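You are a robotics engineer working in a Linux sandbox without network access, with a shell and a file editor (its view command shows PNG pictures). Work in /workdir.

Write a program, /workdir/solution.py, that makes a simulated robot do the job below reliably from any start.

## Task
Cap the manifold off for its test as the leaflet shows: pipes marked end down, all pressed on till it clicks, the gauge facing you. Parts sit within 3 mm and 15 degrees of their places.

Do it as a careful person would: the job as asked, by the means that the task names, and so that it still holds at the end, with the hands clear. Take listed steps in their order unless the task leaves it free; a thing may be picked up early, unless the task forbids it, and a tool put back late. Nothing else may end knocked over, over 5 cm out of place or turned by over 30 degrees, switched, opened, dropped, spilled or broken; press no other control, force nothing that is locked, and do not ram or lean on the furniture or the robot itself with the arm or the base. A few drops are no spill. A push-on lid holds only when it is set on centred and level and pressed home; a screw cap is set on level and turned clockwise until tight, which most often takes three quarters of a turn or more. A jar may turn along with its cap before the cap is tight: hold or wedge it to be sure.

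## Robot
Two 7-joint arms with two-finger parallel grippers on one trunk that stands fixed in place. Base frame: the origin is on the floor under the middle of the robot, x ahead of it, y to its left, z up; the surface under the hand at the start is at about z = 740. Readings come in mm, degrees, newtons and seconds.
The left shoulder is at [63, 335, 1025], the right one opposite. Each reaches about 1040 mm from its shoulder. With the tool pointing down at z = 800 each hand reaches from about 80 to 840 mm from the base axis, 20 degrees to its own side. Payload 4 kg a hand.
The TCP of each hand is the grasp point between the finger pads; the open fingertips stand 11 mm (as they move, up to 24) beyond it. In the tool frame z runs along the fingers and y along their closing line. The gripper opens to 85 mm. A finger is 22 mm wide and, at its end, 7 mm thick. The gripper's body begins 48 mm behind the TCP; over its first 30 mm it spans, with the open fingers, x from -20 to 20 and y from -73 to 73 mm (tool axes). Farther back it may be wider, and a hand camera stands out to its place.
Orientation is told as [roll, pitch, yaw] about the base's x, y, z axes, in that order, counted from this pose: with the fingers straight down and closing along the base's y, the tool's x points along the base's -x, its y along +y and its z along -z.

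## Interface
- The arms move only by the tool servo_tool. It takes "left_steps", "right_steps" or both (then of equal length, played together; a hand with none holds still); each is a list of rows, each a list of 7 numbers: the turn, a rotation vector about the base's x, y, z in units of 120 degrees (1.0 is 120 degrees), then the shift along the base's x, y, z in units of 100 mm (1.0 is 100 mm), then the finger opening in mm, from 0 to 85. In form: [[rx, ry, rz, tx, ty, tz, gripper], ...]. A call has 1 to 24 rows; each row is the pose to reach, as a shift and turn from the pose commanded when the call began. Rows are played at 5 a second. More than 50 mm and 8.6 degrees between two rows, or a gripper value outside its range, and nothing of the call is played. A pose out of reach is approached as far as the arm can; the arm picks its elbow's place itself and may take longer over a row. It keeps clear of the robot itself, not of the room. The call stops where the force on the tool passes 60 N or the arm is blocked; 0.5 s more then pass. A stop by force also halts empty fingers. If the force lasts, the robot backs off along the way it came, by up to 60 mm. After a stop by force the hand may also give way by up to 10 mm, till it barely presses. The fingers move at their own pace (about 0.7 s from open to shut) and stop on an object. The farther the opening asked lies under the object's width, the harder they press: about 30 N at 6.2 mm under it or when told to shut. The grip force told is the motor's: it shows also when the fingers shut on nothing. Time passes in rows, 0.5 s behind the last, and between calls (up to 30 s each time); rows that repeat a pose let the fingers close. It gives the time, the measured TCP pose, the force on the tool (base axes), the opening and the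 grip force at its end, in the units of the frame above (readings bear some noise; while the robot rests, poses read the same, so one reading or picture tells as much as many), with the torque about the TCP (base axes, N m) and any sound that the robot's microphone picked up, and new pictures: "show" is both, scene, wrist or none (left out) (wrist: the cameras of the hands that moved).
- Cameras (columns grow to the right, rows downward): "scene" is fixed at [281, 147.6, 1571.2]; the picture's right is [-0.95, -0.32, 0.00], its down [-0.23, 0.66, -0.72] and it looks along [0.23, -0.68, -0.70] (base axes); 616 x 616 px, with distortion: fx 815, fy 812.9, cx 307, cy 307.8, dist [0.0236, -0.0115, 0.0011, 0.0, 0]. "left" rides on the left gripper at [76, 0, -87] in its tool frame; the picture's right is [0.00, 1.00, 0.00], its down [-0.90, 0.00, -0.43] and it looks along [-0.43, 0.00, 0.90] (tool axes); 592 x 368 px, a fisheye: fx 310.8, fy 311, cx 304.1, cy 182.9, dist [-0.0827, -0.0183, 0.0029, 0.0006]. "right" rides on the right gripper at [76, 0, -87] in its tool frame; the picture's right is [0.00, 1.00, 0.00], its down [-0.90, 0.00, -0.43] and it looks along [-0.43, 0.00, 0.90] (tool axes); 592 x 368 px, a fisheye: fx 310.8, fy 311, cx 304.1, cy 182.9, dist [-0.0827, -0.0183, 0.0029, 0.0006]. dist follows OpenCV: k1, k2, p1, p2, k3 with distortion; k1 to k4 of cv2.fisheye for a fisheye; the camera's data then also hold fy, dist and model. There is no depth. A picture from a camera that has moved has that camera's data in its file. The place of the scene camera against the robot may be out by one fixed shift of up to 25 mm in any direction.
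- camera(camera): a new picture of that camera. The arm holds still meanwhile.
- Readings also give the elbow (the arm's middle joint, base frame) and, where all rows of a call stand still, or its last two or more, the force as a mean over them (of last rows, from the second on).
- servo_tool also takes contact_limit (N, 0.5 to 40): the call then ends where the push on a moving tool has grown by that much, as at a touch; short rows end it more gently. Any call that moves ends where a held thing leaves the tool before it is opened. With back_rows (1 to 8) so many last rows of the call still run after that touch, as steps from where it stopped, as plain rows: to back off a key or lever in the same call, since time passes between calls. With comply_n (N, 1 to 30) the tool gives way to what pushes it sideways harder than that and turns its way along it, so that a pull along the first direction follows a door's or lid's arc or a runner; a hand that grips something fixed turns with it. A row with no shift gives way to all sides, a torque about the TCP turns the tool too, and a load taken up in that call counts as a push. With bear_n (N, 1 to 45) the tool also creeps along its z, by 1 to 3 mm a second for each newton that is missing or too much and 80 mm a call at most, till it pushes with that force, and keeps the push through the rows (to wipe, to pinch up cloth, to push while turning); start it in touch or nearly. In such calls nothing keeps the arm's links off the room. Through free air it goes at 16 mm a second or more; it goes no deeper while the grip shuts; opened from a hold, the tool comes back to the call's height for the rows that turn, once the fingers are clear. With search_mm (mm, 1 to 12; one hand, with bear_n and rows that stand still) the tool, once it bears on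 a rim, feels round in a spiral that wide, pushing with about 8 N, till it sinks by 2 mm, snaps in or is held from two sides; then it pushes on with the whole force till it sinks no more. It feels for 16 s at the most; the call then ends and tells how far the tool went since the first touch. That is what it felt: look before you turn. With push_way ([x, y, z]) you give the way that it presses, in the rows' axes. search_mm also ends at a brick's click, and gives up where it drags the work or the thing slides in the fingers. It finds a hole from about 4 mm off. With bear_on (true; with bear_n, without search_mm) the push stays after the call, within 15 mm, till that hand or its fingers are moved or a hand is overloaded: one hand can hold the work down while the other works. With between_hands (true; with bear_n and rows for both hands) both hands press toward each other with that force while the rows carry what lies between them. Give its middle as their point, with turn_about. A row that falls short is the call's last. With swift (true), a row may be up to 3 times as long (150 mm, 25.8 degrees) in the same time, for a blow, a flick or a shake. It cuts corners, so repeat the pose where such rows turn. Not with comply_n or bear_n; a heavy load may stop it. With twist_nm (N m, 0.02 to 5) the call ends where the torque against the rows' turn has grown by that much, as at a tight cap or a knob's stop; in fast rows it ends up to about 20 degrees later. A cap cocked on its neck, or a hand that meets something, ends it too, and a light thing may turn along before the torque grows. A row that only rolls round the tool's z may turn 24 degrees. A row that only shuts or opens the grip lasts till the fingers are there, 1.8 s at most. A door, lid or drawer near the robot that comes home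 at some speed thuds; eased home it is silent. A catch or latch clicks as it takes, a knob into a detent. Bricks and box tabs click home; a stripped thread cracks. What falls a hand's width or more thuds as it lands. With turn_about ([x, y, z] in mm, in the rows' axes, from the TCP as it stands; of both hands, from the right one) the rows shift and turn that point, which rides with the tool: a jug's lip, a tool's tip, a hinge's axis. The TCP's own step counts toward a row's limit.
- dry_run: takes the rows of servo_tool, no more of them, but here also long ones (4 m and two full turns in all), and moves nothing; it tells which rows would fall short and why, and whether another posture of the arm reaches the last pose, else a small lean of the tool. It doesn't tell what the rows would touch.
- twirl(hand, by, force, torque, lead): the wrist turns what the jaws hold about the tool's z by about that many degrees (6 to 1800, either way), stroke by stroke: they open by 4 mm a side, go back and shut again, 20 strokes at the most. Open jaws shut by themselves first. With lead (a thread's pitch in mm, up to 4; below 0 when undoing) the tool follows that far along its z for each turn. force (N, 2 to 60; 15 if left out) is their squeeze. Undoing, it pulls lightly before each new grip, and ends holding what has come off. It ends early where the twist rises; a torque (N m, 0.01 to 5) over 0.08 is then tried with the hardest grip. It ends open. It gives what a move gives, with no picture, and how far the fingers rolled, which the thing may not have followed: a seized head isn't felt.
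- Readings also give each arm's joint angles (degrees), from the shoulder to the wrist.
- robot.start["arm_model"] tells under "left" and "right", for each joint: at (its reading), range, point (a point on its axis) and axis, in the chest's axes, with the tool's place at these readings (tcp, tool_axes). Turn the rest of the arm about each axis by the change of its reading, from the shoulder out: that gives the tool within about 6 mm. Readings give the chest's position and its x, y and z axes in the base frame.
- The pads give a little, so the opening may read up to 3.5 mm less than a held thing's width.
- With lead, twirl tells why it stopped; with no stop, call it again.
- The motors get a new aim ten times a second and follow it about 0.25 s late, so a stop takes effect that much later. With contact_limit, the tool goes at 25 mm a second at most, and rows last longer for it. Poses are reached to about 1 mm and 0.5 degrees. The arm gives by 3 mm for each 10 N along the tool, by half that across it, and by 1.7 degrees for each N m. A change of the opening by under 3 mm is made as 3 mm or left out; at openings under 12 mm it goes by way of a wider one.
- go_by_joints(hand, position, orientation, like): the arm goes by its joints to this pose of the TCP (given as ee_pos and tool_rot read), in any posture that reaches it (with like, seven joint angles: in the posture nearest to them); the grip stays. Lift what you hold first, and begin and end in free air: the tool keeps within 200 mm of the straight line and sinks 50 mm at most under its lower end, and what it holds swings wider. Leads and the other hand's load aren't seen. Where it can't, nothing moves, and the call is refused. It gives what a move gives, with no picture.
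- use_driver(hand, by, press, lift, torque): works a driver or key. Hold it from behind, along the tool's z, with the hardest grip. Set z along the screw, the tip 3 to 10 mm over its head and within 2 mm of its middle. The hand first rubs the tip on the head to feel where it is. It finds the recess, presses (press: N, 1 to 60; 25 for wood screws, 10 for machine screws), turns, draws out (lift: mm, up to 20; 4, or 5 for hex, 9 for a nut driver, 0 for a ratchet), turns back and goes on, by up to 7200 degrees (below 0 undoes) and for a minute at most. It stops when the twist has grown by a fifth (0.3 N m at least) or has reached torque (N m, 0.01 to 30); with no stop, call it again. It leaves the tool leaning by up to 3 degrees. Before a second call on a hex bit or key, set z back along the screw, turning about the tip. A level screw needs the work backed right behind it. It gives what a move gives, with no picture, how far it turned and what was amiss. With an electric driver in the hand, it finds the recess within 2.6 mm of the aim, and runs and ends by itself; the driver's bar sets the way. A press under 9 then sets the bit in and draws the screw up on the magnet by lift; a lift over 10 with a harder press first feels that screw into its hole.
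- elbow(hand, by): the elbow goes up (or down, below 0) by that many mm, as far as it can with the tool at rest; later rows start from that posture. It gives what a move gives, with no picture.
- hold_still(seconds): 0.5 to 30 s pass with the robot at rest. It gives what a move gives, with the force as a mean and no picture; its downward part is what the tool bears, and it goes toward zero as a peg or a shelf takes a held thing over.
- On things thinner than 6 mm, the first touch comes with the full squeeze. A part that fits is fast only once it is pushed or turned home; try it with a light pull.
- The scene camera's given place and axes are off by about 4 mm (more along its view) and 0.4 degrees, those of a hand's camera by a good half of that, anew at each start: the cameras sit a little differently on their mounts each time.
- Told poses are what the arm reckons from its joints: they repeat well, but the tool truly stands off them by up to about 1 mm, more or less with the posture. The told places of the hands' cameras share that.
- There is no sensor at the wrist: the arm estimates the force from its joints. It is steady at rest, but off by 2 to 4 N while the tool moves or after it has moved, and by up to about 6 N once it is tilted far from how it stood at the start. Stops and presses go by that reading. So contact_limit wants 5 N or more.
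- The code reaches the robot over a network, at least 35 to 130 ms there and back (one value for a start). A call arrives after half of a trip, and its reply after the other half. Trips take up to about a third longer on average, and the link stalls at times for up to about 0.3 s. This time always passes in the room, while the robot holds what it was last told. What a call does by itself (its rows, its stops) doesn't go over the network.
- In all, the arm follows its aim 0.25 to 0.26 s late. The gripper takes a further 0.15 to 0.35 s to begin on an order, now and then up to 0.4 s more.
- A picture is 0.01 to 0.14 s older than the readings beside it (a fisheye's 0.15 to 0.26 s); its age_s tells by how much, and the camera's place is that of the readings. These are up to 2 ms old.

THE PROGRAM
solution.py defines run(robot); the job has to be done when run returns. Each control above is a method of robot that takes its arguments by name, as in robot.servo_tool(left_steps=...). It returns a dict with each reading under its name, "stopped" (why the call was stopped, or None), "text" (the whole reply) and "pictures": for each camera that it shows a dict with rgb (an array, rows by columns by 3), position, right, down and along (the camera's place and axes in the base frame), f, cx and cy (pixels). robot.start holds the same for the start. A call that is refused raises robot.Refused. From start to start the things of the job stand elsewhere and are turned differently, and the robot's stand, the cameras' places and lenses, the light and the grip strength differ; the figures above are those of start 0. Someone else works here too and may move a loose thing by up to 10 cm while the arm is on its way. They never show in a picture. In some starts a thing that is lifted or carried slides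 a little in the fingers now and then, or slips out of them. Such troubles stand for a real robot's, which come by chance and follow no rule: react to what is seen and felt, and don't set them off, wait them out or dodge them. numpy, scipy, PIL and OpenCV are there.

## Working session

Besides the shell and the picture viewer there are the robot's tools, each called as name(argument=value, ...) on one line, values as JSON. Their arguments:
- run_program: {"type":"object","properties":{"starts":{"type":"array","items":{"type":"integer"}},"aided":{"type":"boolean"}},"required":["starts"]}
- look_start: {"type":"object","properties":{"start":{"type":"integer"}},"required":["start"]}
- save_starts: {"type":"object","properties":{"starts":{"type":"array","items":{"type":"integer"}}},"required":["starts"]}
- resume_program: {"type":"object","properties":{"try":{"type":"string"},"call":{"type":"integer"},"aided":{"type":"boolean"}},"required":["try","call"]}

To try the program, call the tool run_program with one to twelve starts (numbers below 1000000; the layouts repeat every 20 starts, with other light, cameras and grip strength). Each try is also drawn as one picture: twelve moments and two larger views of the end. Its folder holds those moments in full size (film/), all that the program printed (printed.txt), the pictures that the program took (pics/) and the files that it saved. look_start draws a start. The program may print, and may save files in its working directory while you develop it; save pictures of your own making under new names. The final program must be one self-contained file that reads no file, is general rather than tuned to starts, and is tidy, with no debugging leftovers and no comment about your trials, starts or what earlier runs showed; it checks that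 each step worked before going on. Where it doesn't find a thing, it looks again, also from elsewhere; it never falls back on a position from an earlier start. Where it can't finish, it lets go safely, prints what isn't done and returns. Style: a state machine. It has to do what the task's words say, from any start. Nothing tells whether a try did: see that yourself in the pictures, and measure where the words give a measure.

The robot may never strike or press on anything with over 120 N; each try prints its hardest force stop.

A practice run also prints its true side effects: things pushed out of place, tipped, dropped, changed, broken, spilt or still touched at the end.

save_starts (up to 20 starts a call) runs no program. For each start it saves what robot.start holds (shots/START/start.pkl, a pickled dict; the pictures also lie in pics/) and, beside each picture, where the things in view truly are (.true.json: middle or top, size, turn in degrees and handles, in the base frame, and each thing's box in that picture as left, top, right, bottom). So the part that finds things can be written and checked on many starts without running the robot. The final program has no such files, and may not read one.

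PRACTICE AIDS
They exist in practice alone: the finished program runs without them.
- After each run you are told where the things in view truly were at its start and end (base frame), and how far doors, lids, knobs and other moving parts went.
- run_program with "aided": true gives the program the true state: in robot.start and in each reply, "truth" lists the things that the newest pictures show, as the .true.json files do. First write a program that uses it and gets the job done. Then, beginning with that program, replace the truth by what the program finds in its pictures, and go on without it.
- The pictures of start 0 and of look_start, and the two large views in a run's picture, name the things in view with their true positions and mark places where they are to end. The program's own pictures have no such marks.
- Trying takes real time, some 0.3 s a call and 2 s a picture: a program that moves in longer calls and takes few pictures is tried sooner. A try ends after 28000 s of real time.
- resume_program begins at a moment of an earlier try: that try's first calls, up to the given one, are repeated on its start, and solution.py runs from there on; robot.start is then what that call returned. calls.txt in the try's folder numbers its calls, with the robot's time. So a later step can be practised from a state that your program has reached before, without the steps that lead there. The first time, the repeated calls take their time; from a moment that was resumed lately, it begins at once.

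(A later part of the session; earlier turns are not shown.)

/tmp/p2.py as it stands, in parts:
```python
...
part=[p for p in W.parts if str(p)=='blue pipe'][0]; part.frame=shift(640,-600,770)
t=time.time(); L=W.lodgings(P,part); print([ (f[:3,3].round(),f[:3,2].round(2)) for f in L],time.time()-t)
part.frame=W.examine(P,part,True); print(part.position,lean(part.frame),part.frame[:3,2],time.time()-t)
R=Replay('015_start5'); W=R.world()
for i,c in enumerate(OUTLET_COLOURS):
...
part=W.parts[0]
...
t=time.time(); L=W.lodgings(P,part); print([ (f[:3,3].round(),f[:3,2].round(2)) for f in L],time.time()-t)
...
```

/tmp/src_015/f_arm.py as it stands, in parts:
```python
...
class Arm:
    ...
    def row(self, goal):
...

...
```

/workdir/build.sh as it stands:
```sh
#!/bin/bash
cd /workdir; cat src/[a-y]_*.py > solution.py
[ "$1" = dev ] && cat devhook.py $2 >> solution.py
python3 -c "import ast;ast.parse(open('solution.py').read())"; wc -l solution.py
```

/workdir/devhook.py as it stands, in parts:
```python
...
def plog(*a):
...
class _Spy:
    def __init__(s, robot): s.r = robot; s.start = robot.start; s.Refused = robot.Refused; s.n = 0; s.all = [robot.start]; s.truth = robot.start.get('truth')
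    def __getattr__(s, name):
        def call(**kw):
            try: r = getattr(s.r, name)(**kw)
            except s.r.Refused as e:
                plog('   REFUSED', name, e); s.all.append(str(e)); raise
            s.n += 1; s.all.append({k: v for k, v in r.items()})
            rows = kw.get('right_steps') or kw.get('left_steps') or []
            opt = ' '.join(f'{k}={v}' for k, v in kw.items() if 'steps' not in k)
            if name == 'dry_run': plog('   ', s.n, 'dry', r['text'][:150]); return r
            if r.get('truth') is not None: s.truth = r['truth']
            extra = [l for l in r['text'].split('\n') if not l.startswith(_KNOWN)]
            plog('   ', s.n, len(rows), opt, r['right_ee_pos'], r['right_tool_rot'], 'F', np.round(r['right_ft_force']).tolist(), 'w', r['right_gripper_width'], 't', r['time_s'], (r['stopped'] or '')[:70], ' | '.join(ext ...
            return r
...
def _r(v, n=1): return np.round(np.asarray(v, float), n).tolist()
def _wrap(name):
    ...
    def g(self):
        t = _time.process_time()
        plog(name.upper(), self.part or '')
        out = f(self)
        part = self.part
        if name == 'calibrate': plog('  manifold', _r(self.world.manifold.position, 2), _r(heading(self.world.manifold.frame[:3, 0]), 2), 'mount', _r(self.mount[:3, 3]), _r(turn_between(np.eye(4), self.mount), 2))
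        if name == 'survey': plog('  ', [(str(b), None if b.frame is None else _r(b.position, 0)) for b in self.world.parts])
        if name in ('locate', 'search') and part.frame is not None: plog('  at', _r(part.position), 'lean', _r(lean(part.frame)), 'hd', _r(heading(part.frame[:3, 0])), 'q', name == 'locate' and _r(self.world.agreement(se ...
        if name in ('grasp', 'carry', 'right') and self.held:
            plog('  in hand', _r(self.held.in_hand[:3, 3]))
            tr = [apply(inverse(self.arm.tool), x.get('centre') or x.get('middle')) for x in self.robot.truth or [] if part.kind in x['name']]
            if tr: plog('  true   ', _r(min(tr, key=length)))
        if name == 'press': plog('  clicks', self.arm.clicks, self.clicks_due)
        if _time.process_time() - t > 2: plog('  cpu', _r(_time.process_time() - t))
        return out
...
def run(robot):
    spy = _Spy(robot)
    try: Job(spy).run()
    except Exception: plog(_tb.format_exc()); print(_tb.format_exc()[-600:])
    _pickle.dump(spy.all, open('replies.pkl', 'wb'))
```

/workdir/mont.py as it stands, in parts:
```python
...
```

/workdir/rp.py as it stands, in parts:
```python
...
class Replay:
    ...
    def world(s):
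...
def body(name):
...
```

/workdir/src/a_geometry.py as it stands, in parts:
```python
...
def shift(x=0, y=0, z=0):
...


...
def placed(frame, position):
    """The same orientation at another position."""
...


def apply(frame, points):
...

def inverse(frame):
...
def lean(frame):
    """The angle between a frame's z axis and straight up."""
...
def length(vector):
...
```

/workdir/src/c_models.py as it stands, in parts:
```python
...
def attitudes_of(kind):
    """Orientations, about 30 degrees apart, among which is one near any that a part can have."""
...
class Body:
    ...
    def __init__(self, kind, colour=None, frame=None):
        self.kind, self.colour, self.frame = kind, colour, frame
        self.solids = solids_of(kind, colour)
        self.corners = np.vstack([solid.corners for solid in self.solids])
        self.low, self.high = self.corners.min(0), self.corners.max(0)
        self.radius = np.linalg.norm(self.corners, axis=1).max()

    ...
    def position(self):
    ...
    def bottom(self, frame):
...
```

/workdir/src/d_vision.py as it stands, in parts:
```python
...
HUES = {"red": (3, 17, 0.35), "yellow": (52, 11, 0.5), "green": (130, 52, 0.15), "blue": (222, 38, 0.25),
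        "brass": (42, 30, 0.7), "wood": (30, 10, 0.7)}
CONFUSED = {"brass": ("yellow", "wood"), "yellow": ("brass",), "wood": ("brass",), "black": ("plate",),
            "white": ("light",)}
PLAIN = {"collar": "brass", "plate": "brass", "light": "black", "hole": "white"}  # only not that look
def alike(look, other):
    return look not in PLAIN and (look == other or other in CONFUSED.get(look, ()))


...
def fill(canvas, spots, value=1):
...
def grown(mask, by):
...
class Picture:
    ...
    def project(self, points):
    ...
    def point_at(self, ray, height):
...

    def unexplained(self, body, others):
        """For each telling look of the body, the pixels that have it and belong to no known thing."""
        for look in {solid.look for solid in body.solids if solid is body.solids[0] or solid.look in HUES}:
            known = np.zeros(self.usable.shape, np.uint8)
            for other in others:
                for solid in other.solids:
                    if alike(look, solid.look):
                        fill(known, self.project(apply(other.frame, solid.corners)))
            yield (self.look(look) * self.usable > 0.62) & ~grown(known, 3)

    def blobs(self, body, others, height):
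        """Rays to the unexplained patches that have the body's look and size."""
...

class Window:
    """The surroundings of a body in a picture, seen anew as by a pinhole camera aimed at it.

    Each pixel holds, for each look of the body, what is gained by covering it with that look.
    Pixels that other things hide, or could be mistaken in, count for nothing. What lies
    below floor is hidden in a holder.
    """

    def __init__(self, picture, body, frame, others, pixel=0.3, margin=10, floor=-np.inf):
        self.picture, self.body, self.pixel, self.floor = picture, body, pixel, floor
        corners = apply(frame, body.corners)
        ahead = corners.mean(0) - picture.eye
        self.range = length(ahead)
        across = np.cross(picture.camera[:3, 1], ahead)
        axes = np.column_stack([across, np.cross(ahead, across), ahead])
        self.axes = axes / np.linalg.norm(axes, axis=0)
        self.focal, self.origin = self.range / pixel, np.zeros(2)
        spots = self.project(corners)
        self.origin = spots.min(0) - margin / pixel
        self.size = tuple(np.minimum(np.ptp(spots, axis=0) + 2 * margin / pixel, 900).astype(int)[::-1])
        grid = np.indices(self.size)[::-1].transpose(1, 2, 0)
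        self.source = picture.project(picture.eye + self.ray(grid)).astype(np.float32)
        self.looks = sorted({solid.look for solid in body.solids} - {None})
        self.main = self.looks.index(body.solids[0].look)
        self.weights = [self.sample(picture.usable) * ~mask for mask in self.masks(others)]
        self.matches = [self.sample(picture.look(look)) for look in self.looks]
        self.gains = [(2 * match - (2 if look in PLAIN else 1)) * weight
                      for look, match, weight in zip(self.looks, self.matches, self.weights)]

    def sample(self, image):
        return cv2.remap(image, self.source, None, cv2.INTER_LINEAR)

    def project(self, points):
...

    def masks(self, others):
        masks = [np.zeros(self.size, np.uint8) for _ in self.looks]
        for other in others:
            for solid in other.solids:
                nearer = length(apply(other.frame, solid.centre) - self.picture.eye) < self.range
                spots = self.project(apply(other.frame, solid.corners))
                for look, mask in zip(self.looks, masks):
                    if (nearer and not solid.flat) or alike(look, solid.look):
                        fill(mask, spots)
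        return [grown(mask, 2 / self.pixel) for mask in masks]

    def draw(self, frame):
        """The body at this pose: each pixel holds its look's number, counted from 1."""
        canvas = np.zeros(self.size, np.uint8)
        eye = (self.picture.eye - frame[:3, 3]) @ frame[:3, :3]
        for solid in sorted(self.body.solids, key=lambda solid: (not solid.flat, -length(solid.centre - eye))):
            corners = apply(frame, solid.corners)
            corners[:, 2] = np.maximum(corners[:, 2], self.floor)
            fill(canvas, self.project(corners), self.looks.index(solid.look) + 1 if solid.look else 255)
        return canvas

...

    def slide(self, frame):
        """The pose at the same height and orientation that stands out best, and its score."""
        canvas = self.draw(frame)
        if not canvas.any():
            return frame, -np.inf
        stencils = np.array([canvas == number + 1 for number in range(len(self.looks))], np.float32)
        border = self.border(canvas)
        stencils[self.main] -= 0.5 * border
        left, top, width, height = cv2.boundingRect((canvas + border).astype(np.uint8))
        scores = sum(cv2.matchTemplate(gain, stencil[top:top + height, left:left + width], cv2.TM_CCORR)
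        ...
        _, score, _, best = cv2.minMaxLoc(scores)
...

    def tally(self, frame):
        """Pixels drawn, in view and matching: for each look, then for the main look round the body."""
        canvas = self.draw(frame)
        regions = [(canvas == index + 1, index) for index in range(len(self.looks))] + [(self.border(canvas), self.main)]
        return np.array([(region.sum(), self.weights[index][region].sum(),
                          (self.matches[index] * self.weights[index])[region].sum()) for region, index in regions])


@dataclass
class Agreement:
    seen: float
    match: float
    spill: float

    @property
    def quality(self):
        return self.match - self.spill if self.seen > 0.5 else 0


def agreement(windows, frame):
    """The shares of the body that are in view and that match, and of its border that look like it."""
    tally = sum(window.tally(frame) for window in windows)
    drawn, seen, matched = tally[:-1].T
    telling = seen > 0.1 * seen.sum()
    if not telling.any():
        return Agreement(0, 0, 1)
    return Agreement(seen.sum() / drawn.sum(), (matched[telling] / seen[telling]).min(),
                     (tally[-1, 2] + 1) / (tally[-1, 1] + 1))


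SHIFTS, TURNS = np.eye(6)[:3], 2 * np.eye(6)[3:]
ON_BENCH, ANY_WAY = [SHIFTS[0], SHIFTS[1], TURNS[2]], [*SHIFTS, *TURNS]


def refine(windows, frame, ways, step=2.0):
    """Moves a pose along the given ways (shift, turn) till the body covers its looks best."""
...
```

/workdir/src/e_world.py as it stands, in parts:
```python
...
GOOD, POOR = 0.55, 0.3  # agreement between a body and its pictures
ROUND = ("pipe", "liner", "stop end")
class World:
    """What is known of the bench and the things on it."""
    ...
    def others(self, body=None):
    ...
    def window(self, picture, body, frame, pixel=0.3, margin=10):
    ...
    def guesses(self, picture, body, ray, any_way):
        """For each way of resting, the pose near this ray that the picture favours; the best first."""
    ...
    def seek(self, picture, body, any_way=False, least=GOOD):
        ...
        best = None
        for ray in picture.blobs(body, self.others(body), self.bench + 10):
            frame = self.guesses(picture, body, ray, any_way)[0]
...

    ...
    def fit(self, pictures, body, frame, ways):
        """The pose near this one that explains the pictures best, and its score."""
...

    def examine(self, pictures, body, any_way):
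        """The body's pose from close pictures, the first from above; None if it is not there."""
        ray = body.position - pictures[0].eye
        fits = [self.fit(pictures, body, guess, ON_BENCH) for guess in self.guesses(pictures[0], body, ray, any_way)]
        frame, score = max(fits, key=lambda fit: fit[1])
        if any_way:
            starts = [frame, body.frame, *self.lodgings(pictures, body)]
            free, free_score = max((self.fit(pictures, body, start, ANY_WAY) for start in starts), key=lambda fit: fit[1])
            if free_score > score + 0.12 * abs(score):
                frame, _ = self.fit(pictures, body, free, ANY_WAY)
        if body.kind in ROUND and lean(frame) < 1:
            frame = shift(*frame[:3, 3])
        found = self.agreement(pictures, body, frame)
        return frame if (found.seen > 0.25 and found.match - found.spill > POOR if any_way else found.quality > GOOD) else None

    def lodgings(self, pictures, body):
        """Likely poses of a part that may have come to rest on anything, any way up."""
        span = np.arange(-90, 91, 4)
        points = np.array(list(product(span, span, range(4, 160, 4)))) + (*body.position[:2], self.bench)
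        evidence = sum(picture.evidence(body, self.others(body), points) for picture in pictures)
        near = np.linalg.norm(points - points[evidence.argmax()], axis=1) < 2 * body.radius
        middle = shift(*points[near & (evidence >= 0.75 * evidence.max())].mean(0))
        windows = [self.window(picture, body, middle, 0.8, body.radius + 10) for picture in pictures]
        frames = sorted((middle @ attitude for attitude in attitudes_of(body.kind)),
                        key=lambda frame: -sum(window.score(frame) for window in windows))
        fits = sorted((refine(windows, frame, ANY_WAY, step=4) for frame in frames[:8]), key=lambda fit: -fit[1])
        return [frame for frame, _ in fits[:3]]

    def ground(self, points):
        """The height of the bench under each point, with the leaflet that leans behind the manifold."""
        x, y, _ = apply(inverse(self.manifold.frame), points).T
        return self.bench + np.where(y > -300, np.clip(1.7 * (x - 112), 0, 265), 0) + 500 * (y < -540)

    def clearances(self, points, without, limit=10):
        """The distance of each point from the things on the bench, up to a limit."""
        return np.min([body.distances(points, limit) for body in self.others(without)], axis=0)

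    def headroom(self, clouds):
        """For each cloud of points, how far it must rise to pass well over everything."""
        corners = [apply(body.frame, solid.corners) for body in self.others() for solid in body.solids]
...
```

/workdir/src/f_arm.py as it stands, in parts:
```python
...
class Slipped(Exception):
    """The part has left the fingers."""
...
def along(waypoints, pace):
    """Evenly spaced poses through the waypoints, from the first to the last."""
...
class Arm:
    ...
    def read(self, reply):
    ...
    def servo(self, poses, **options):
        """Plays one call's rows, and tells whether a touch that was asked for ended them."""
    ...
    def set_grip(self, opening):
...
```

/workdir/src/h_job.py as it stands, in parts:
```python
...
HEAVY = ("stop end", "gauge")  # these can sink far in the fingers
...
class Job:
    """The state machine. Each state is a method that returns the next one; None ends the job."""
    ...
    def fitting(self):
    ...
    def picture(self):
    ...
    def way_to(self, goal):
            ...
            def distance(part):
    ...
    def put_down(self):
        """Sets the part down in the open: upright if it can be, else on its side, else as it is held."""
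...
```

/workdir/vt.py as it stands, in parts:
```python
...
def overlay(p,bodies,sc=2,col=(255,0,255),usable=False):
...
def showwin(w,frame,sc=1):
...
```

View /workdir/v/a.png

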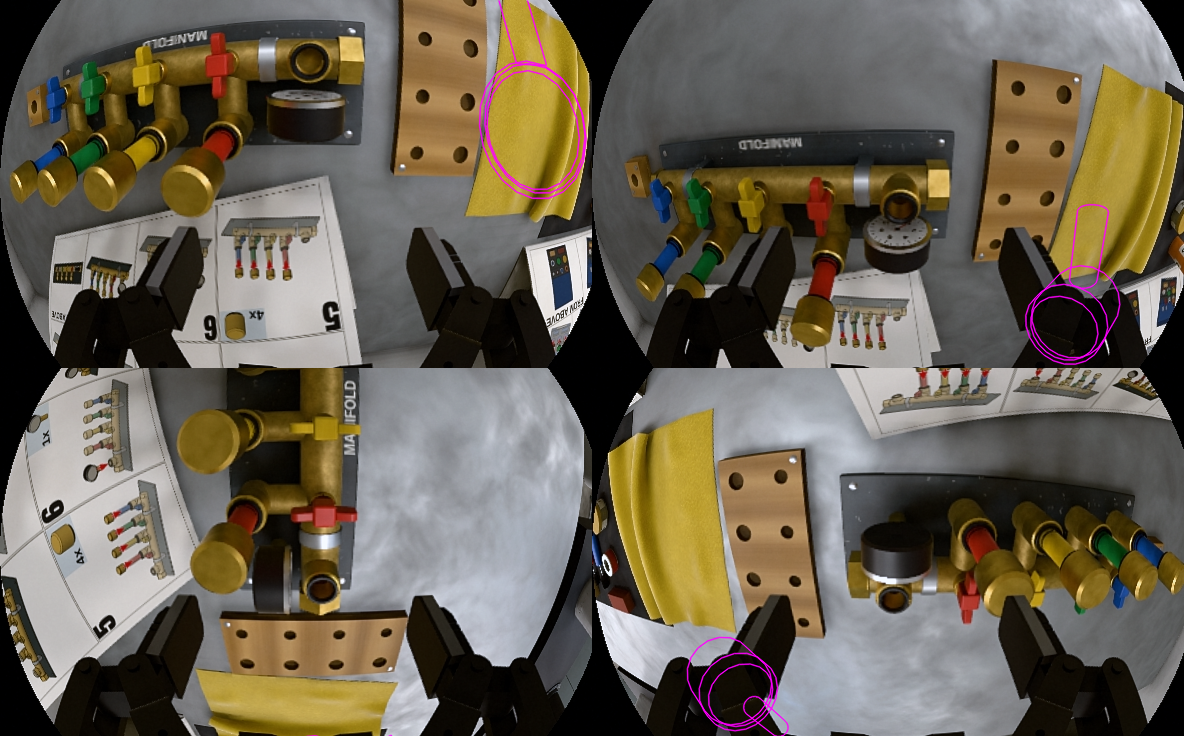

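```bash
cd /workdir; cat > /tmp/ed.py <<'E'
def sub(path, old, new, count=1):
    s=open(path).read()
    assert old in s, (path, old[:60])
    open(path,'w').write(s.replace(old,new,count))
def between(path, start, end, new):
    s=open(path).read(); a=s.index(start); b=s.index(end,a) if end else len(s)
    open(path,'w').write(s[:a]+new+s[b:])
A,B,C,D,E_,F,G,H=[f'/workdir/src/{n}.py' for n in 'a_geometry b_solids c_models d_vision e_world f_arm g_plan h_job'.split()]
E
cp /tmp/ed.py /workdir/ed.py; python3 - <<'E'
from ed import *
between(D,'    def unexplained(','class Window','''    def patches(self, body, others, height):
        """The patches that have the body's look and size and belong to no known thing, with a ray to each."""
        looks = {solid.look for solid in body.solids if solid is body.solids[0] or solid.look in HUES}
        for look in sorted(looks | {"white"} if body.kind == "gauge" else looks):
            known = np.zeros(self.usable.shape, np.uint8)
            for other in others:
                for solid in other.solids:
                    if alike(look, solid.look):
                        fill(known, self.project(apply(other.frame, solid.corners)))
            unexplained = (self.look(look) * self.usable > 0.62) & ~grown(known, 3)
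            count, labels, stats, middles = cv2.connectedComponentsWithStats(unexplained.astype(np.uint8))
            for label in range(1, count):
                pixels, ray = stats[label, cv2.CC_STAT_AREA], self.ray(middles[label])
                area = pixels * (length(self.point_at(ray, height) - self.eye) / self.focal[0]) ** 2
                if pixels > 15 and ray[2] < -0.55 and 0.06 < area / body.radius ** 2 < 7:
                    yield labels == label, ray

    def evidence(self, body, others, height, points):
        """For each point, from 0 to 1, how much it is covered by such patches."""
        cover = np.any([0 * self.usable, *(patch for patch, _ in self.patches(body, others, height))], axis=0)
        cover = cv2.GaussianBlur(cover.astype(np.float32), (0, 0), 4)
        return map_coordinates(cover, self.project(points).T[::-1], order=0)


''')
between(D,'''    Each pixel holds, for each look''','''    """

    def __init__(self, picture, body''','''    Each pixel holds, for each look of the body, what is gained by covering it with that look.
    Pixels that other things hide count for nothing, and nothing is gained where the look is
    to be expected anyway. What lies below floor is hidden in a holder.
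''')
between(D,'        self.weights = [self.sample','    def sample(','''        hidden, *expected = self.masks(others, apply(frame, body.core))
        self.visible = self.sample(picture.usable) * ~hidden
        self.telling = [self.visible * ~mask for mask in expected]
        self.matches = [self.sample(picture.look(look)) for look in self.looks]
        self.gains = []
        for look, match, mask in zip(self.looks, self.matches, expected):
            if look in PLAIN:
                gain = 2 * match - 2 + (mask if look == "light" else 0)
            else:
                gain = np.minimum(2 * match - 1, ~mask)
            self.gains.append((gain * self.visible).astype(np.float32))

''')
between(D,'    def masks(','    def draw(','''    def masks(self, others, core):
        """Where other things stand before the body's core, and where they show each of its looks."""
        masks = np.zeros((1 + len(self.looks), *self.size), np.uint8)
        nearer = core + (self.picture.eye - core) / self.range
        for other in others:
            points = apply(inverse(other.frame), [*core, *nearer])
            for solid in other.solids:
                distances, stepped = solid.distance(points).reshape(2, -1)
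                hides = not solid.flat and (stepped < np.maximum(distances, 0)).any()
                spots = self.project(apply(other.frame, solid.corners))
                for mask, applies in zip(masks, [hides, *(alike(PLAIN.get(look, look), solid.look) for look in self.looks)]):
                    if applies:
                        fill(mask, spots)
        return [grown(mask, 2 / self.pixel) for mask in masks]

''')
between(D,'    def tally(','SHIFTS, TURNS','''    def tally(self, frame):
        """For each look, the pixels drawn, telling, in view and matching; then the same round the body."""
        canvas = self.draw(frame)
        rows = []
        for index, (look, match) in enumerate(zip(self.looks, self.matches)):
            region = canvas == index + 1
            layers = (region, self.visible if look in PLAIN else self.telling[index], self.visible, match * self.visible)
            rows.append([layer[region].sum() for layer in layers])
        border = self.border(canvas) * self.telling[self.main]
        return np.array(rows + [[border.sum()] * 3 + [(border * self.matches[self.main]).sum()]])


@dataclass
class Agreement:
    seen: float
    match: float
    spill: float

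    @property
    def quality(self):
        return self.match - self.spill if self.seen > 0.5 else 0


def agreement(windows, frame):
    """The shares of the body that can be made out and that match, and of its border that look like it."""
    tally = sum(window.tally(frame) for window in windows)
    drawn, telling, visible, matched = tally[:-1].T
    large = visible > 0.1 * visible.sum()
    if not large.any():
        return Agreement(0, 0, 1)
    return Agreement(telling.sum() / drawn.sum(), (matched[large] / visible[large]).min(),
                     (tally[-1, 3] + 1) / (tally[-1, 2] + 1))


''')
sub(D,'    return look not in PLAIN and (look == other or other in CONFUSED.get(look, ()))','    return look == other or other in CONFUSED.get(look, ())')
sub(C,'''        self.radius =''','''        self.core = np.outer(np.linspace(-1, 1, 5), Z) * max(self.high[2] - 12, 0)  # points up its middle
        self.radius =''')
sub(E_,'for ray in picture.blobs(body,','for _, ray in picture.patches(body,')
between(E_,'    def examine(','    def ground(','''    def examine(self, pictures, body, any_way):
        """The body's pose from close pictures, the first from above; None if it is not there."""
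        ray = body.position - pictures[0].eye
        fits = [self.fit(pictures, body, guess, ON_BENCH) for guess in self.guesses(pictures[0], body, ray, any_way)]
        frame, score = max(fits, key=lambda fit: fit[1])
        for start in [frame, body.frame, *self.lodgings(pictures, body)] if any_way else []:
            free, _ = self.fit(pictures, body, start, ANY_WAY)
            free, free_score = self.fit(pictures, body, free, ANY_WAY)
            if free_score - 0.1 * abs(free_score) > score and self.is_borne(body, free):
                frame, score = free, free_score - 0.1 * abs(free_score)
        if body.kind in ROUND and lean(frame) < 1:
            frame = shift(*frame[:3, 3])
        found = self.agreement(pictures, body, frame)
        return frame if (found.seen > 0.25 and found.match - found.spill > POOR if any_way else found.quality > GOOD) else None

    def gaps(self, points, without, limit):
        return np.minimum(self.clearances(points, without, limit), points[:, 2] - self.bench)

    def is_borne(self, body, frame):
        """Whether the body, in this pose, lies on something."""
        points = apply(frame, np.vstack([body.corners * (1, 1, share) for share in np.linspace(0, 1, 6)]))
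        return self.gaps(points, body, 10).min() < 4 and body.bottom(frame) > self.bench - 4

    def lodgings(self, pictures, body):
        """Likely poses of a part that may have come to rest on anything, any way up."""
        span = np.arange(-88, 89, 4)
        points = np.array(list(product(span, span, range(4, 160, 4)))) + (*body.position[:2], self.bench)
        gaps = self.gaps(points, body, body.radius)
        points = points[(gaps > 0) & (gaps < body.radius)]
        evidence = sum(picture.evidence(body, self.others(body), self.bench + 20, points) for picture in pictures)
        near = np.linalg.norm(points - points[evidence.argmax()], axis=1) < 2 * body.radius
        middle = shift(*points[near & (evidence >= 0.75 * evidence.max())].mean(0))
        windows = [self.window(picture, body, middle, 0.8, body.radius + 10) for picture in pictures]
        frames = sorted((middle @ attitude for attitude in attitudes_of(body.kind)),
                        key=lambda frame: -sum(window.score(frame) for window in windows))
        fits = sorted((refine(windows, frame, ANY_WAY, step=4) for frame in frames[:8]), key=lambda fit: -fit[1])
        return [frame for frame, _ in fits[:3]]

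''')
E
python3 /tmp/p2.py
```

```text
[(array([ 617., -571.,  778.]), array([-0.69,  0.33,  0.65])), (array([ 617., -571.,  778.]), array([ 0.69, -0.33, -0.65])), (array([ 617., -571.,  778.]), array([ 0.69, -0.36, -0.62]))] 0.6924576759338379
[ 617.41081871 -571.20833333  777.9728655 ] 49.79838704242931 [-0.68889654  0.32981536  0.64547919] 2.083367347717285
[(array([ 588., -471.,  786.]), array([-0.81,  0.58,  0.11])), (array([ 577., -442.,  789.]), array([-0.11, -0.99, -0.12])), (array([ 577., -443.,  792.]), array([-0.14, -0.99, -0.1 ]))] 1.8873980045318604
[ 612.46901161 -401.49698359  755.05      ] 97.77189267940562 [-0.13908823 -0.01800376 -0.99011632] 5.3651793003082275 Agreement(seen=np.float64(0.6400716631830398), match=np.float64(0.49153879427124936), spill=np.float64(0.04251311613384046))
```

```bash
cd /workdir; cat >> /tmp/p2.py <<'E'
T=shift(619,-434,788); 
print('true',W.fit(P,part,T,ANY_WAY),W.agreement(P,part,T)); print('found',W.fit(P,part,part.frame,ANY_WAY)[1])
ims=[]
for p in P:
    w=W.window(p,part,T,0.5,15); a=showwin(w,T)
    g=[np.dstack([np.clip(128+g*100,0,255).astype(np.uint8)]*3) for g in w.gains]
    cover=np.any([0*p.usable,*(x for x,_ in p.patches(part,W.others(part),760))],axis=0).astype(np.float32)
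    ims.append(np.hstack([cv2.resize(x,(200,200)) for x in [a,*g,np.dstack([(w.sample(cover)*255).astype(np.uint8)]*3)]]))
print(w.looks); cv2.imwrite('/workdir/v/a.png',np.vstack(ims))
E
sed -i 's/a=a.copy(); a\[w.weights.*<.5\]\/\/=2;/a=a.copy(); a[w.visible<.5]\/\/=2;/' vt.py; python3 /tmp/p2.py | tail -7
```

```text
        -4.34000000e+02],
       [-5.23253267e-02,  3.48835511e-02,  9.98020640e-01,
         7.85250000e+02],
       [ 0.00000000e+00,  0.00000000e+00,  0.00000000e+00,
         1.00000000e+00]]), 16467.990158081055) Agreement(seen=np.float64(0.36353014488238045), match=np.float64(0.8405144475638193), spill=np.float64(0.10528010994903644))
found 13856.080383300781
['black', 'brass', 'light']
```

View /workdir/v/a.png

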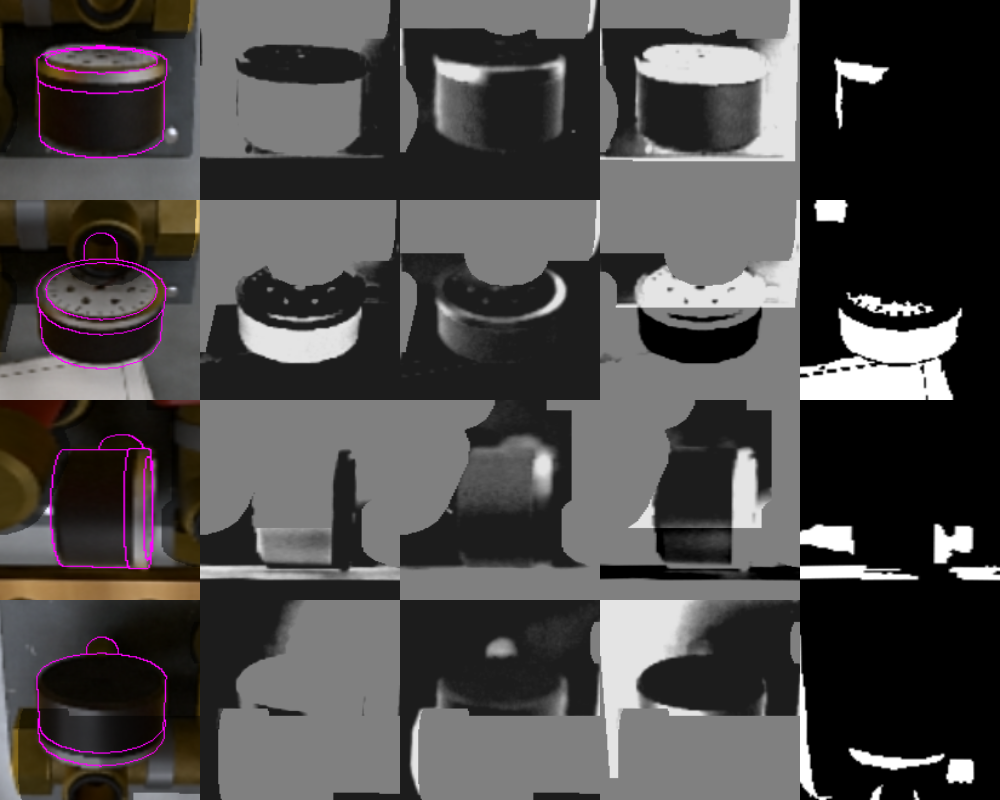

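```bash
cd /workdir; python3 - <<'E'
from ed import *
between(D,'    def slide(','    def tally(','''    def chart(self, frame):
        """How well the body stands out when shifted across the window, and the spot that the chart starts at."""
        canvas = self.draw(frame)
        if not canvas.any():
            return np.zeros((1, 1), np.float32), self.project(frame[:3, 3])
        stencils = np.array([canvas == number + 1 for number in range(len(self.looks))], np.float32)
        border = self.border(canvas)
        stencils[self.main] -= 0.5 * border
        left, top, width, height = cv2.boundingRect((canvas + border).astype(np.uint8))
        scores = sum(cv2.matchTemplate(gain, stencil[top:top + height, left:left + width], cv2.TM_CCORR)
                     for gain, stencil in zip(self.gains, stencils))
        return scores - 0.5 * (border * self.telling[self.main]).sum(), self.project(frame[:3, 3]) - (left, top)

    def slide(self, frame):
        """The pose at the same height and orientation that stands out best, and its score."""
        scores, start = self.chart(frame)
        _, score, _, best = cv2.minMaxLoc(scores)
        return placed(frame, self.picture.point_at(self.ray(start + best), frame[2, 3])), score

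    def scores_at(self, frame, points):
        """How well the body, in this orientation, stands out at each of the points."""
        scores, start = self.chart(frame)
        return map_coordinates(scores, (self.project(points) - start).T[::-1], order=1, cval=-1e6)

''')
sub(D,'''        return scores - 0.5 * (border * self.telling[self.main]).sum(), self''','''        return scores - 0.5 * border.sum(), self''')
between(E_,'    def lodgings(','    def ground(','''    def lodgings(self, pictures, body):
        """Likely poses of a part that may have come to rest on anything, any way up."""
        span = np.arange(-90, 91, 4)
        points = np.array(list(product(span, span, range(4, 160, 4)))) + (*body.position[:2], self.bench)
        gaps = self.gaps(points, body, body.radius)
        points = points[(gaps > 0) & (gaps < body.radius)]
        evidence = sum(picture.evidence(body, self.others(body), self.bench + 20, points) for picture in pictures)
        fits = []
        for _ in range(4):
            peak = points[evidence.argmax()]
            near = np.linalg.norm(points - peak, axis=1) < body.radius
            evidence[near] = 0
            fits += self.best_attitudes(pictures, body, peak, points[near])
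        return [frame for frame, _ in sorted(fits, key=lambda fit: -fit[1])[:4]]

    def best_attitudes(self, pictures, body, middle, points):
        """Rough fits of the body, at any of the points round a middle."""
        pixel = body.radius / 30
        windows = [self.window(picture, body, shift(*middle), pixel, 2 * body.radius) for picture in pictures]
        found = []
        for attitude in attitudes_of(body.kind):
            scores = sum(window.scores_at(placed(attitude, middle), points) for window in windows)
            found.append((placed(attitude, points[scores.argmax()]), scores.max()))
        return [refine(windows, frame, ANY_WAY) for frame, _ in sorted(found, key=lambda fit: -fit[1])[:5]]

''')
sub(D,'''gain = 2 * match - 2 + (mask if look == "light" else 0)''','''gain = 2 * match - 2 + (0.5 * mask if look == "light" else 0)''')
E
python3 /tmp/p2.py | cut -c1-400 | grep -v "^  "
```

```text
[(array([ 616., -570.,  777.]), array([-0.7 ,  0.37,  0.61])), (array([ 623., -574.,  764.]), array([-0.53,  0.26,  0.81])), (array([ 623., -574.,  760.]), array([-0.51,  0.23,  0.83])), (array([ 609., -566.,  781.]), array([-0.79,  0.44,  0.43]))] 0.9885132312774658
[ 617.625 -571.375  777.66 ] 49.92676315860092 [-0.69016474  0.33051117  0.64376626] 2.7734475135803223
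[(array([ 585., -470.,  788.]), array([-0.79,  0.6 ,  0.13])), (array([ 585., -469.,  789.]), array([-0.73,  0.67,  0.1 ])), (array([ 576., -439.,  793.]), array([-0.17, -0.98, -0.09])), (array([ 578., -439.,  792.]), array([-0.17, -0.97, -0.15]))] 9.222847938537598Traceback (most recent call last):
  File "/tmp/p2.py", line 19, in <module>
    part.frame=W.examine(P,part,True); print(part.position,lean(part.frame),part.frame[:3,0],time.time()-t,W.agreement(P,part,part.frame))
                                             ^^^^^^^^^^^^^
  File "<string>", line 214, in position
TypeError: 'NoneType' object is not subscriptable
```

```bash
cd /workdir; python3 - <<'E'
s=open('/tmp/p2.py').read()
s=s[:s.index('t=time.time(); L=W.lodgings(P,part); print',s.index("015_start5"))]
s+='''
o=World.best_attitudes
def b(self,pics,body,m,pts):
    r=o(self,pics,body,m,pts); print(m.round(),[(f[:3,3].round().tolist(),round(lean(f)),round(sc)) for f,sc in r[:3]]); return r
World.best_attitudes=b
L=W.lodgings(P,part)
W.best_attitudes(P,part,np.array([610,-430,800.]),np.array(list(product(range(590,640,4),range(-460,-410,4),range(770,820,4))),float))
ims=[]
for p in P:
    cover=np.any([0*p.usable,*(x for x,_ in p.patches(part,W.others(part),760))],axis=0)
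    a=overlay(p,[W.manifold],1); a[cover]=(0,255,0); ims.append(a)
cv2.imwrite('/workdir/v/a.png',np.vstack([np.hstack(ims[:2]),np.hstack(ims[2:])]))
'''
open('/tmp/p3.py','w').write(s)
E
python3 /tmp/p3.py | tail -5
```

```text
[ 577. -458.  796.] [([571.0, -418.0, 756.0], 149, 166), ([573.0, -424.0, 768.0], 120, 71), ([575.0, -507.0, 812.0], 79, 299)]
[ 661. -478.  864.] [([639.0, -490.0, 886.0], 161, -286), ([637.0, -512.0, 863.0], 59, -108), ([641.0, -482.0, 895.0], 173, -300)]
[ 605. -442.  844.] [([571.0, -444.0, 803.0], 83, 255), ([578.0, -439.0, 792.0], 99, 366), ([585.0, -469.0, 789.0], 84, 423)]
[ 609. -378.  752.] [([572.0, -408.0, 747.0], 144, 293), ([585.0, -410.0, 754.0], 129, 82), ([586.0, -408.0, 752.0], 147, 82)]
[ 610. -430.  800.] [([621.0, -435.0, 782.0], 1, 289), ([588.0, -431.0, 786.0], 103, 99), ([586.0, -420.0, 778.0], 114, 97)]
```

View /workdir/v/a.png

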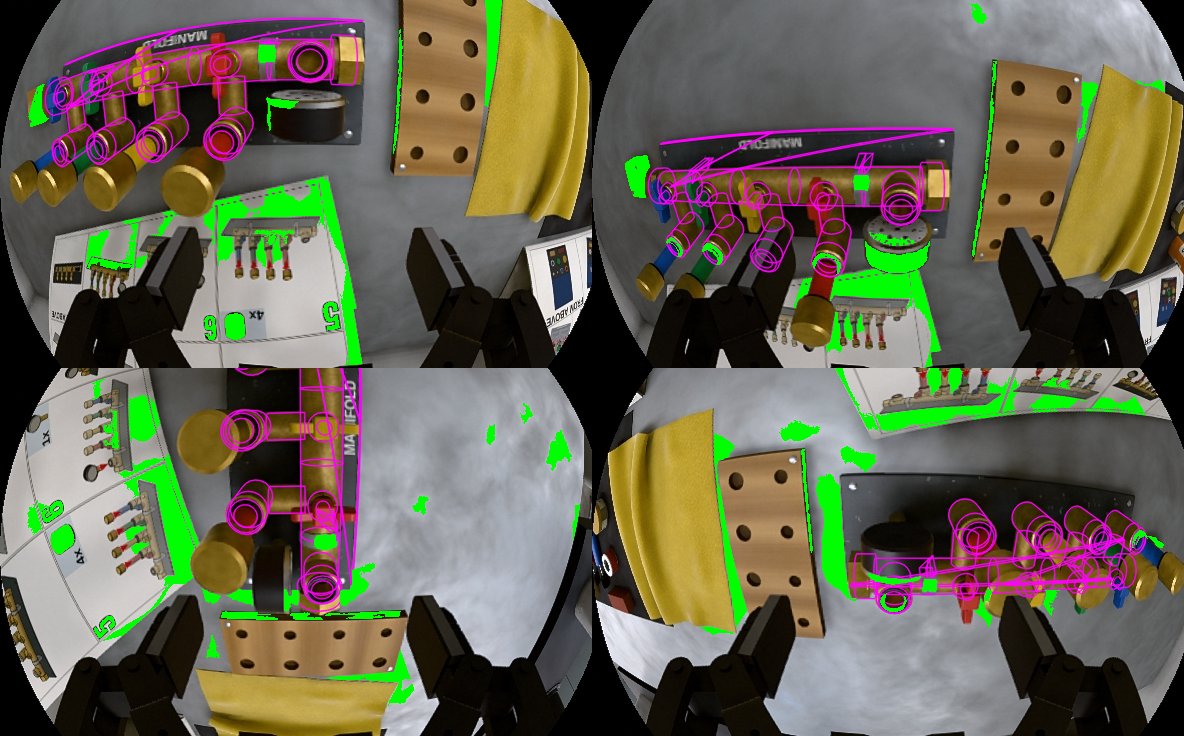

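```bash
cd /workdir; python3 - <<'E'
from ed import *
sub(D,'''        looks = {solid.look for solid in body.solids if solid is body.solids[0] or solid.look in HUES}
        for look in sorted(looks | {"white"} if body.kind == "gauge" else looks):
''','''        for look in sorted({solid.look for solid in body.solids if solid is body.solids[0] or solid.look in HUES}):
''')
sub(D,'''gain = 2 * match - 2 + (0.5 * mask if look == "light" else 0)''','''gain = 2 * match - 2''')
sub(D,'alike(PLAIN.get(look, look), solid.look)','alike(look, solid.look)')
sub(D,'layers = (region, self.visible if look in PLAIN else self.telling[index], self.visible,','layers = (region, self.telling[index], self.visible,')
sub(D,'    return look == other or other in CONFUSED.get(look, ())','    return look not in PLAIN and (look == other or other in CONFUSED.get(look, ()))')
between(D,'        self.gains = []\n','    def sample(','''        self.gains = [(2 * match - 2 if look in PLAIN else np.minimum(2 * match - 1, ~mask)) * self.visible
                      for look, match, mask in zip(self.looks, self.matches, expected)]

''')
s=open('devhook.py').read()
s=s.replace("if name == 'dry_run': plog('   ', s.n, 'dry', r['text'][:150]); return r","""if name == 'dry_run':
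                if 'fall short' in r['text']: plog('   ', s.n, 'dry', r['text'][:150])
                return r""")
s=s.replace("if name in ('locate', 'search') and part.frame is not None:","""if name in ('locate', 'press', 'give_up') and part is not None and part in self.strayed:
            tr = [(x['centre'], x.get('yaw'), x.get('tilt')) for x in self.robot.truth or [] if 'centre' in x and part.kind in x['name'] and (part.colour or '') in x['name']]
            kn = [o.position for o in self.world.others(part) if o.kind == part.kind]
            plog('  TRUTH', [t for t in tr if not any(length(t[0] - k) < 6 for k in kn)])
        if name in ('locate', 'search') and part.frame is not None:""")
s=s.replace("'q', name == 'locate' and _r(self.world.agreement(self.views, part, part.frame).quality, 2))","'->', out.__name__)")
s=s.replace("        out = f(self)\n","""        if name == 'locate' and self.part in self.strayed: self.robot.worlds[self.robot.n] = ([(b.kind, b.colour, None if b.frame is None else b.frame.copy()) for b in [self.world.manifold, self.world.rack, self.world.block, *self.world.parts]], self.world.parts.index(self.part))
        out = f(self)
""")
s=s.replace("s.n = 0;","s.n = 0; s.worlds = {};")
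s=s.replace("    _pickle.dump(spy.all, open('replies.pkl', 'wb'))","    _pickle.dump(spy.all, open('replies.pkl', 'wb')); _pickle.dump(spy.worlds, open('worlds.pkl', 'wb'))")
s=s.replace("s.all.append({k: v for k, v in r.items()})","s.all.append({k: v for k, v in r.items() if k != 'arm_model'})")
open('devhook.py','w').write(s)
E
cat > drophook.py <<'E'

# ===== drop test (development only)
_carry, _give_up, _dropped, _rng = Job.carry, Job.give_up, [], {}
_KINDS = ('handle', 'pipe', 'liner', 'stop end', 'gauge')
def _drop_carry(self):
    arm, step = self.arm, self.steps[0]
    rng = _rng.setdefault(0, np.random.default_rng(int(self.robot.start['pictures']['right']['rgb'].sum())))
    if any(step is s for s in _dropped) or self.part.kind not in _KINDS: return _carry(self)
    _dropped.append(step)
    above = 20 if self.part.kind in HEAVY else 12
    poses = [arm.aim]
    for leg in self.way_to(shift(z=self.fitting.depth + above) @ self.home @ inverse(self.held.in_hand)): poses += along([poses[-1], *leg], LADEN)[1:]
    n = len(poses); k = int(rng.integers(2, n + 5)); poses = poses[1:] + poses[-1:] * 12
    first = max(k - 12, 0)
    if first: arm.servo(poses[:first])
    rows = [arm.row(p) for p in poses[first:k + 2]]
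    for r in rows[max(k - 2 - first, 0):]: r[6] = self.held.width + 6
    plog('DROP', self.part, 'row', k, 'of', n, _r(poses[k][:3, 3], 0))
    arm.read(self.robot.servo_tool(right_steps=rows)); arm.aim = arm.tool
    arm.set_grip(0)
    self.mishaps -= 1
    if abs(arm.opening - self.held.width) < 3.5: plog('  (still held)')
    raise Slipped()
_drop_carry.__name__ = 'carry'
Job.carry = _drop_carry
def _skip(self):
    if not self.surveyed or not self.steps: return _give_up(self)
    plog('FAILED', self.part, _r(self.last_known, 0))
    if self.held: self.put_down()
    step = self.steps.pop(0)
    if 'pipe' in step.name: self.steps = [s for s in self.steps if s.place != step.place]
    if self.part in self.world.parts and self.part.frame is not None: self.world.seated.append(self.part)
    self.part, self.mishaps, self.misses = None, 0, []
    return self.choose
_skip.__name__ = 'give_up'
Job.give_up = _skip
MOST_TRIES = 8
_search = Job.search
def _short_search(self):
    out = _search(self)
    return self.give_up if self.part.frame is None else out
_short_search.__name__ = 'search'
Job.search = _short_search
E
./build.sh dev drophook.py; python3 /tmp/p2.py 2>&1 | head -2 | cut -c1-200; cat harness.py | head -30; ls runs | tail -3
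```

```text
1580 solution.py
[(array([ 616., -570.,  777.]), array([-0.7 ,  0.37,  0.61])), (array([ 623., -574.,  764.]), array([-0.53,  0.26,  0.81])), (array([ 623., -574.,  760.]), array([-0.51,  0.23,  0.83])), (array([ 609.
[ 617.625 -571.375  777.66 ] 49.92676315860092 [-0.69016474  0.33051117  0.64376626] 2.8557612895965576
import numpy as np, json, pickle, re
from scipy.spatial.transform import Rotation as Rot
R0=np.diag([-1.,1,-1])
def ori(rpy): return Rot.from_euler('xyz',rpy,degrees=True).as_matrix()@R0
KNOWN=('time_s','left_','right_ee','right_tool','right_ft','right_mean','right_wrist','right_grip','right_joint','right_elbow','right joints','chest','left joints')
class Arm:
    def __init__(s,robot):
        s.r=robot; s.last=robot.start; s.sync(); s.g=85 if robot.start['right_gripper_force']<5 else 0; s.n=0
    def sync(s):
        s.p=np.array(s.last['right_ee_pos']); s.R=ori(s.last['right_tool_rot'])
    def log(s,tag,r):
        s.last=r; s.n+=1
        extra=[l for l in r['text'].split('\n') if not l.startswith(KNOWN)]
        plog(s.n,tag,'->',r['right_ee_pos'],r['right_tool_rot'],'F',r.get('right_mean force',r['right_ft_force']),'w',r['right_gripper_width'],r['right_gripper_force'],'t',r['time_s'],r['stopped'] or '',' | '.join(extra))
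    def go(s,p,rpy=(0,0,0),g=None,show=None,step=40,hold=1,**kw):
        p=np.array(p,float); R=ori(rpy); g=s.g if g is None else g
        rv=Rot.from_matrix(R@s.R.T).as_rotvec(degrees=True); d=p-s.p
        n=int(max(np.ceil(np.linalg.norm(d)/step),np.ceil(np.linalg.norm(rv)/8),1))
        rows=[[*(rv*k/n/120),*(d*k/n/100),g] for k in list(range(1,n+1))+[n]*(hold+(1 if show else 0))]
        if show: kw['show']=show
        r=s.r.servo_tool(right_steps=rows,**kw)
        s.p=p;s.R=R;s.g=g
        s.log('go %s'%p.round(1),r)
        if r['stopped']: s.sync()
        return r
    def grip(s,g,show=None):
        kw={'show':show} if show else {}
        r=s.r.servo_tool(right_steps=[[0,0,0,0,0,0,g]]*2,**kw); s.g=g; s.log('grip %s'%g,r); return r
    def bear(s,n,rows=5,**kw):
        r=s.r.servo_tool(right_steps=[[0,0,0,0,0,0,s.g]]*rows,bear_n=n,**kw); s.log('bear %s %s'%(n,kw),r); s.sync(); return r
015_start5
015_start7
015_start9
```

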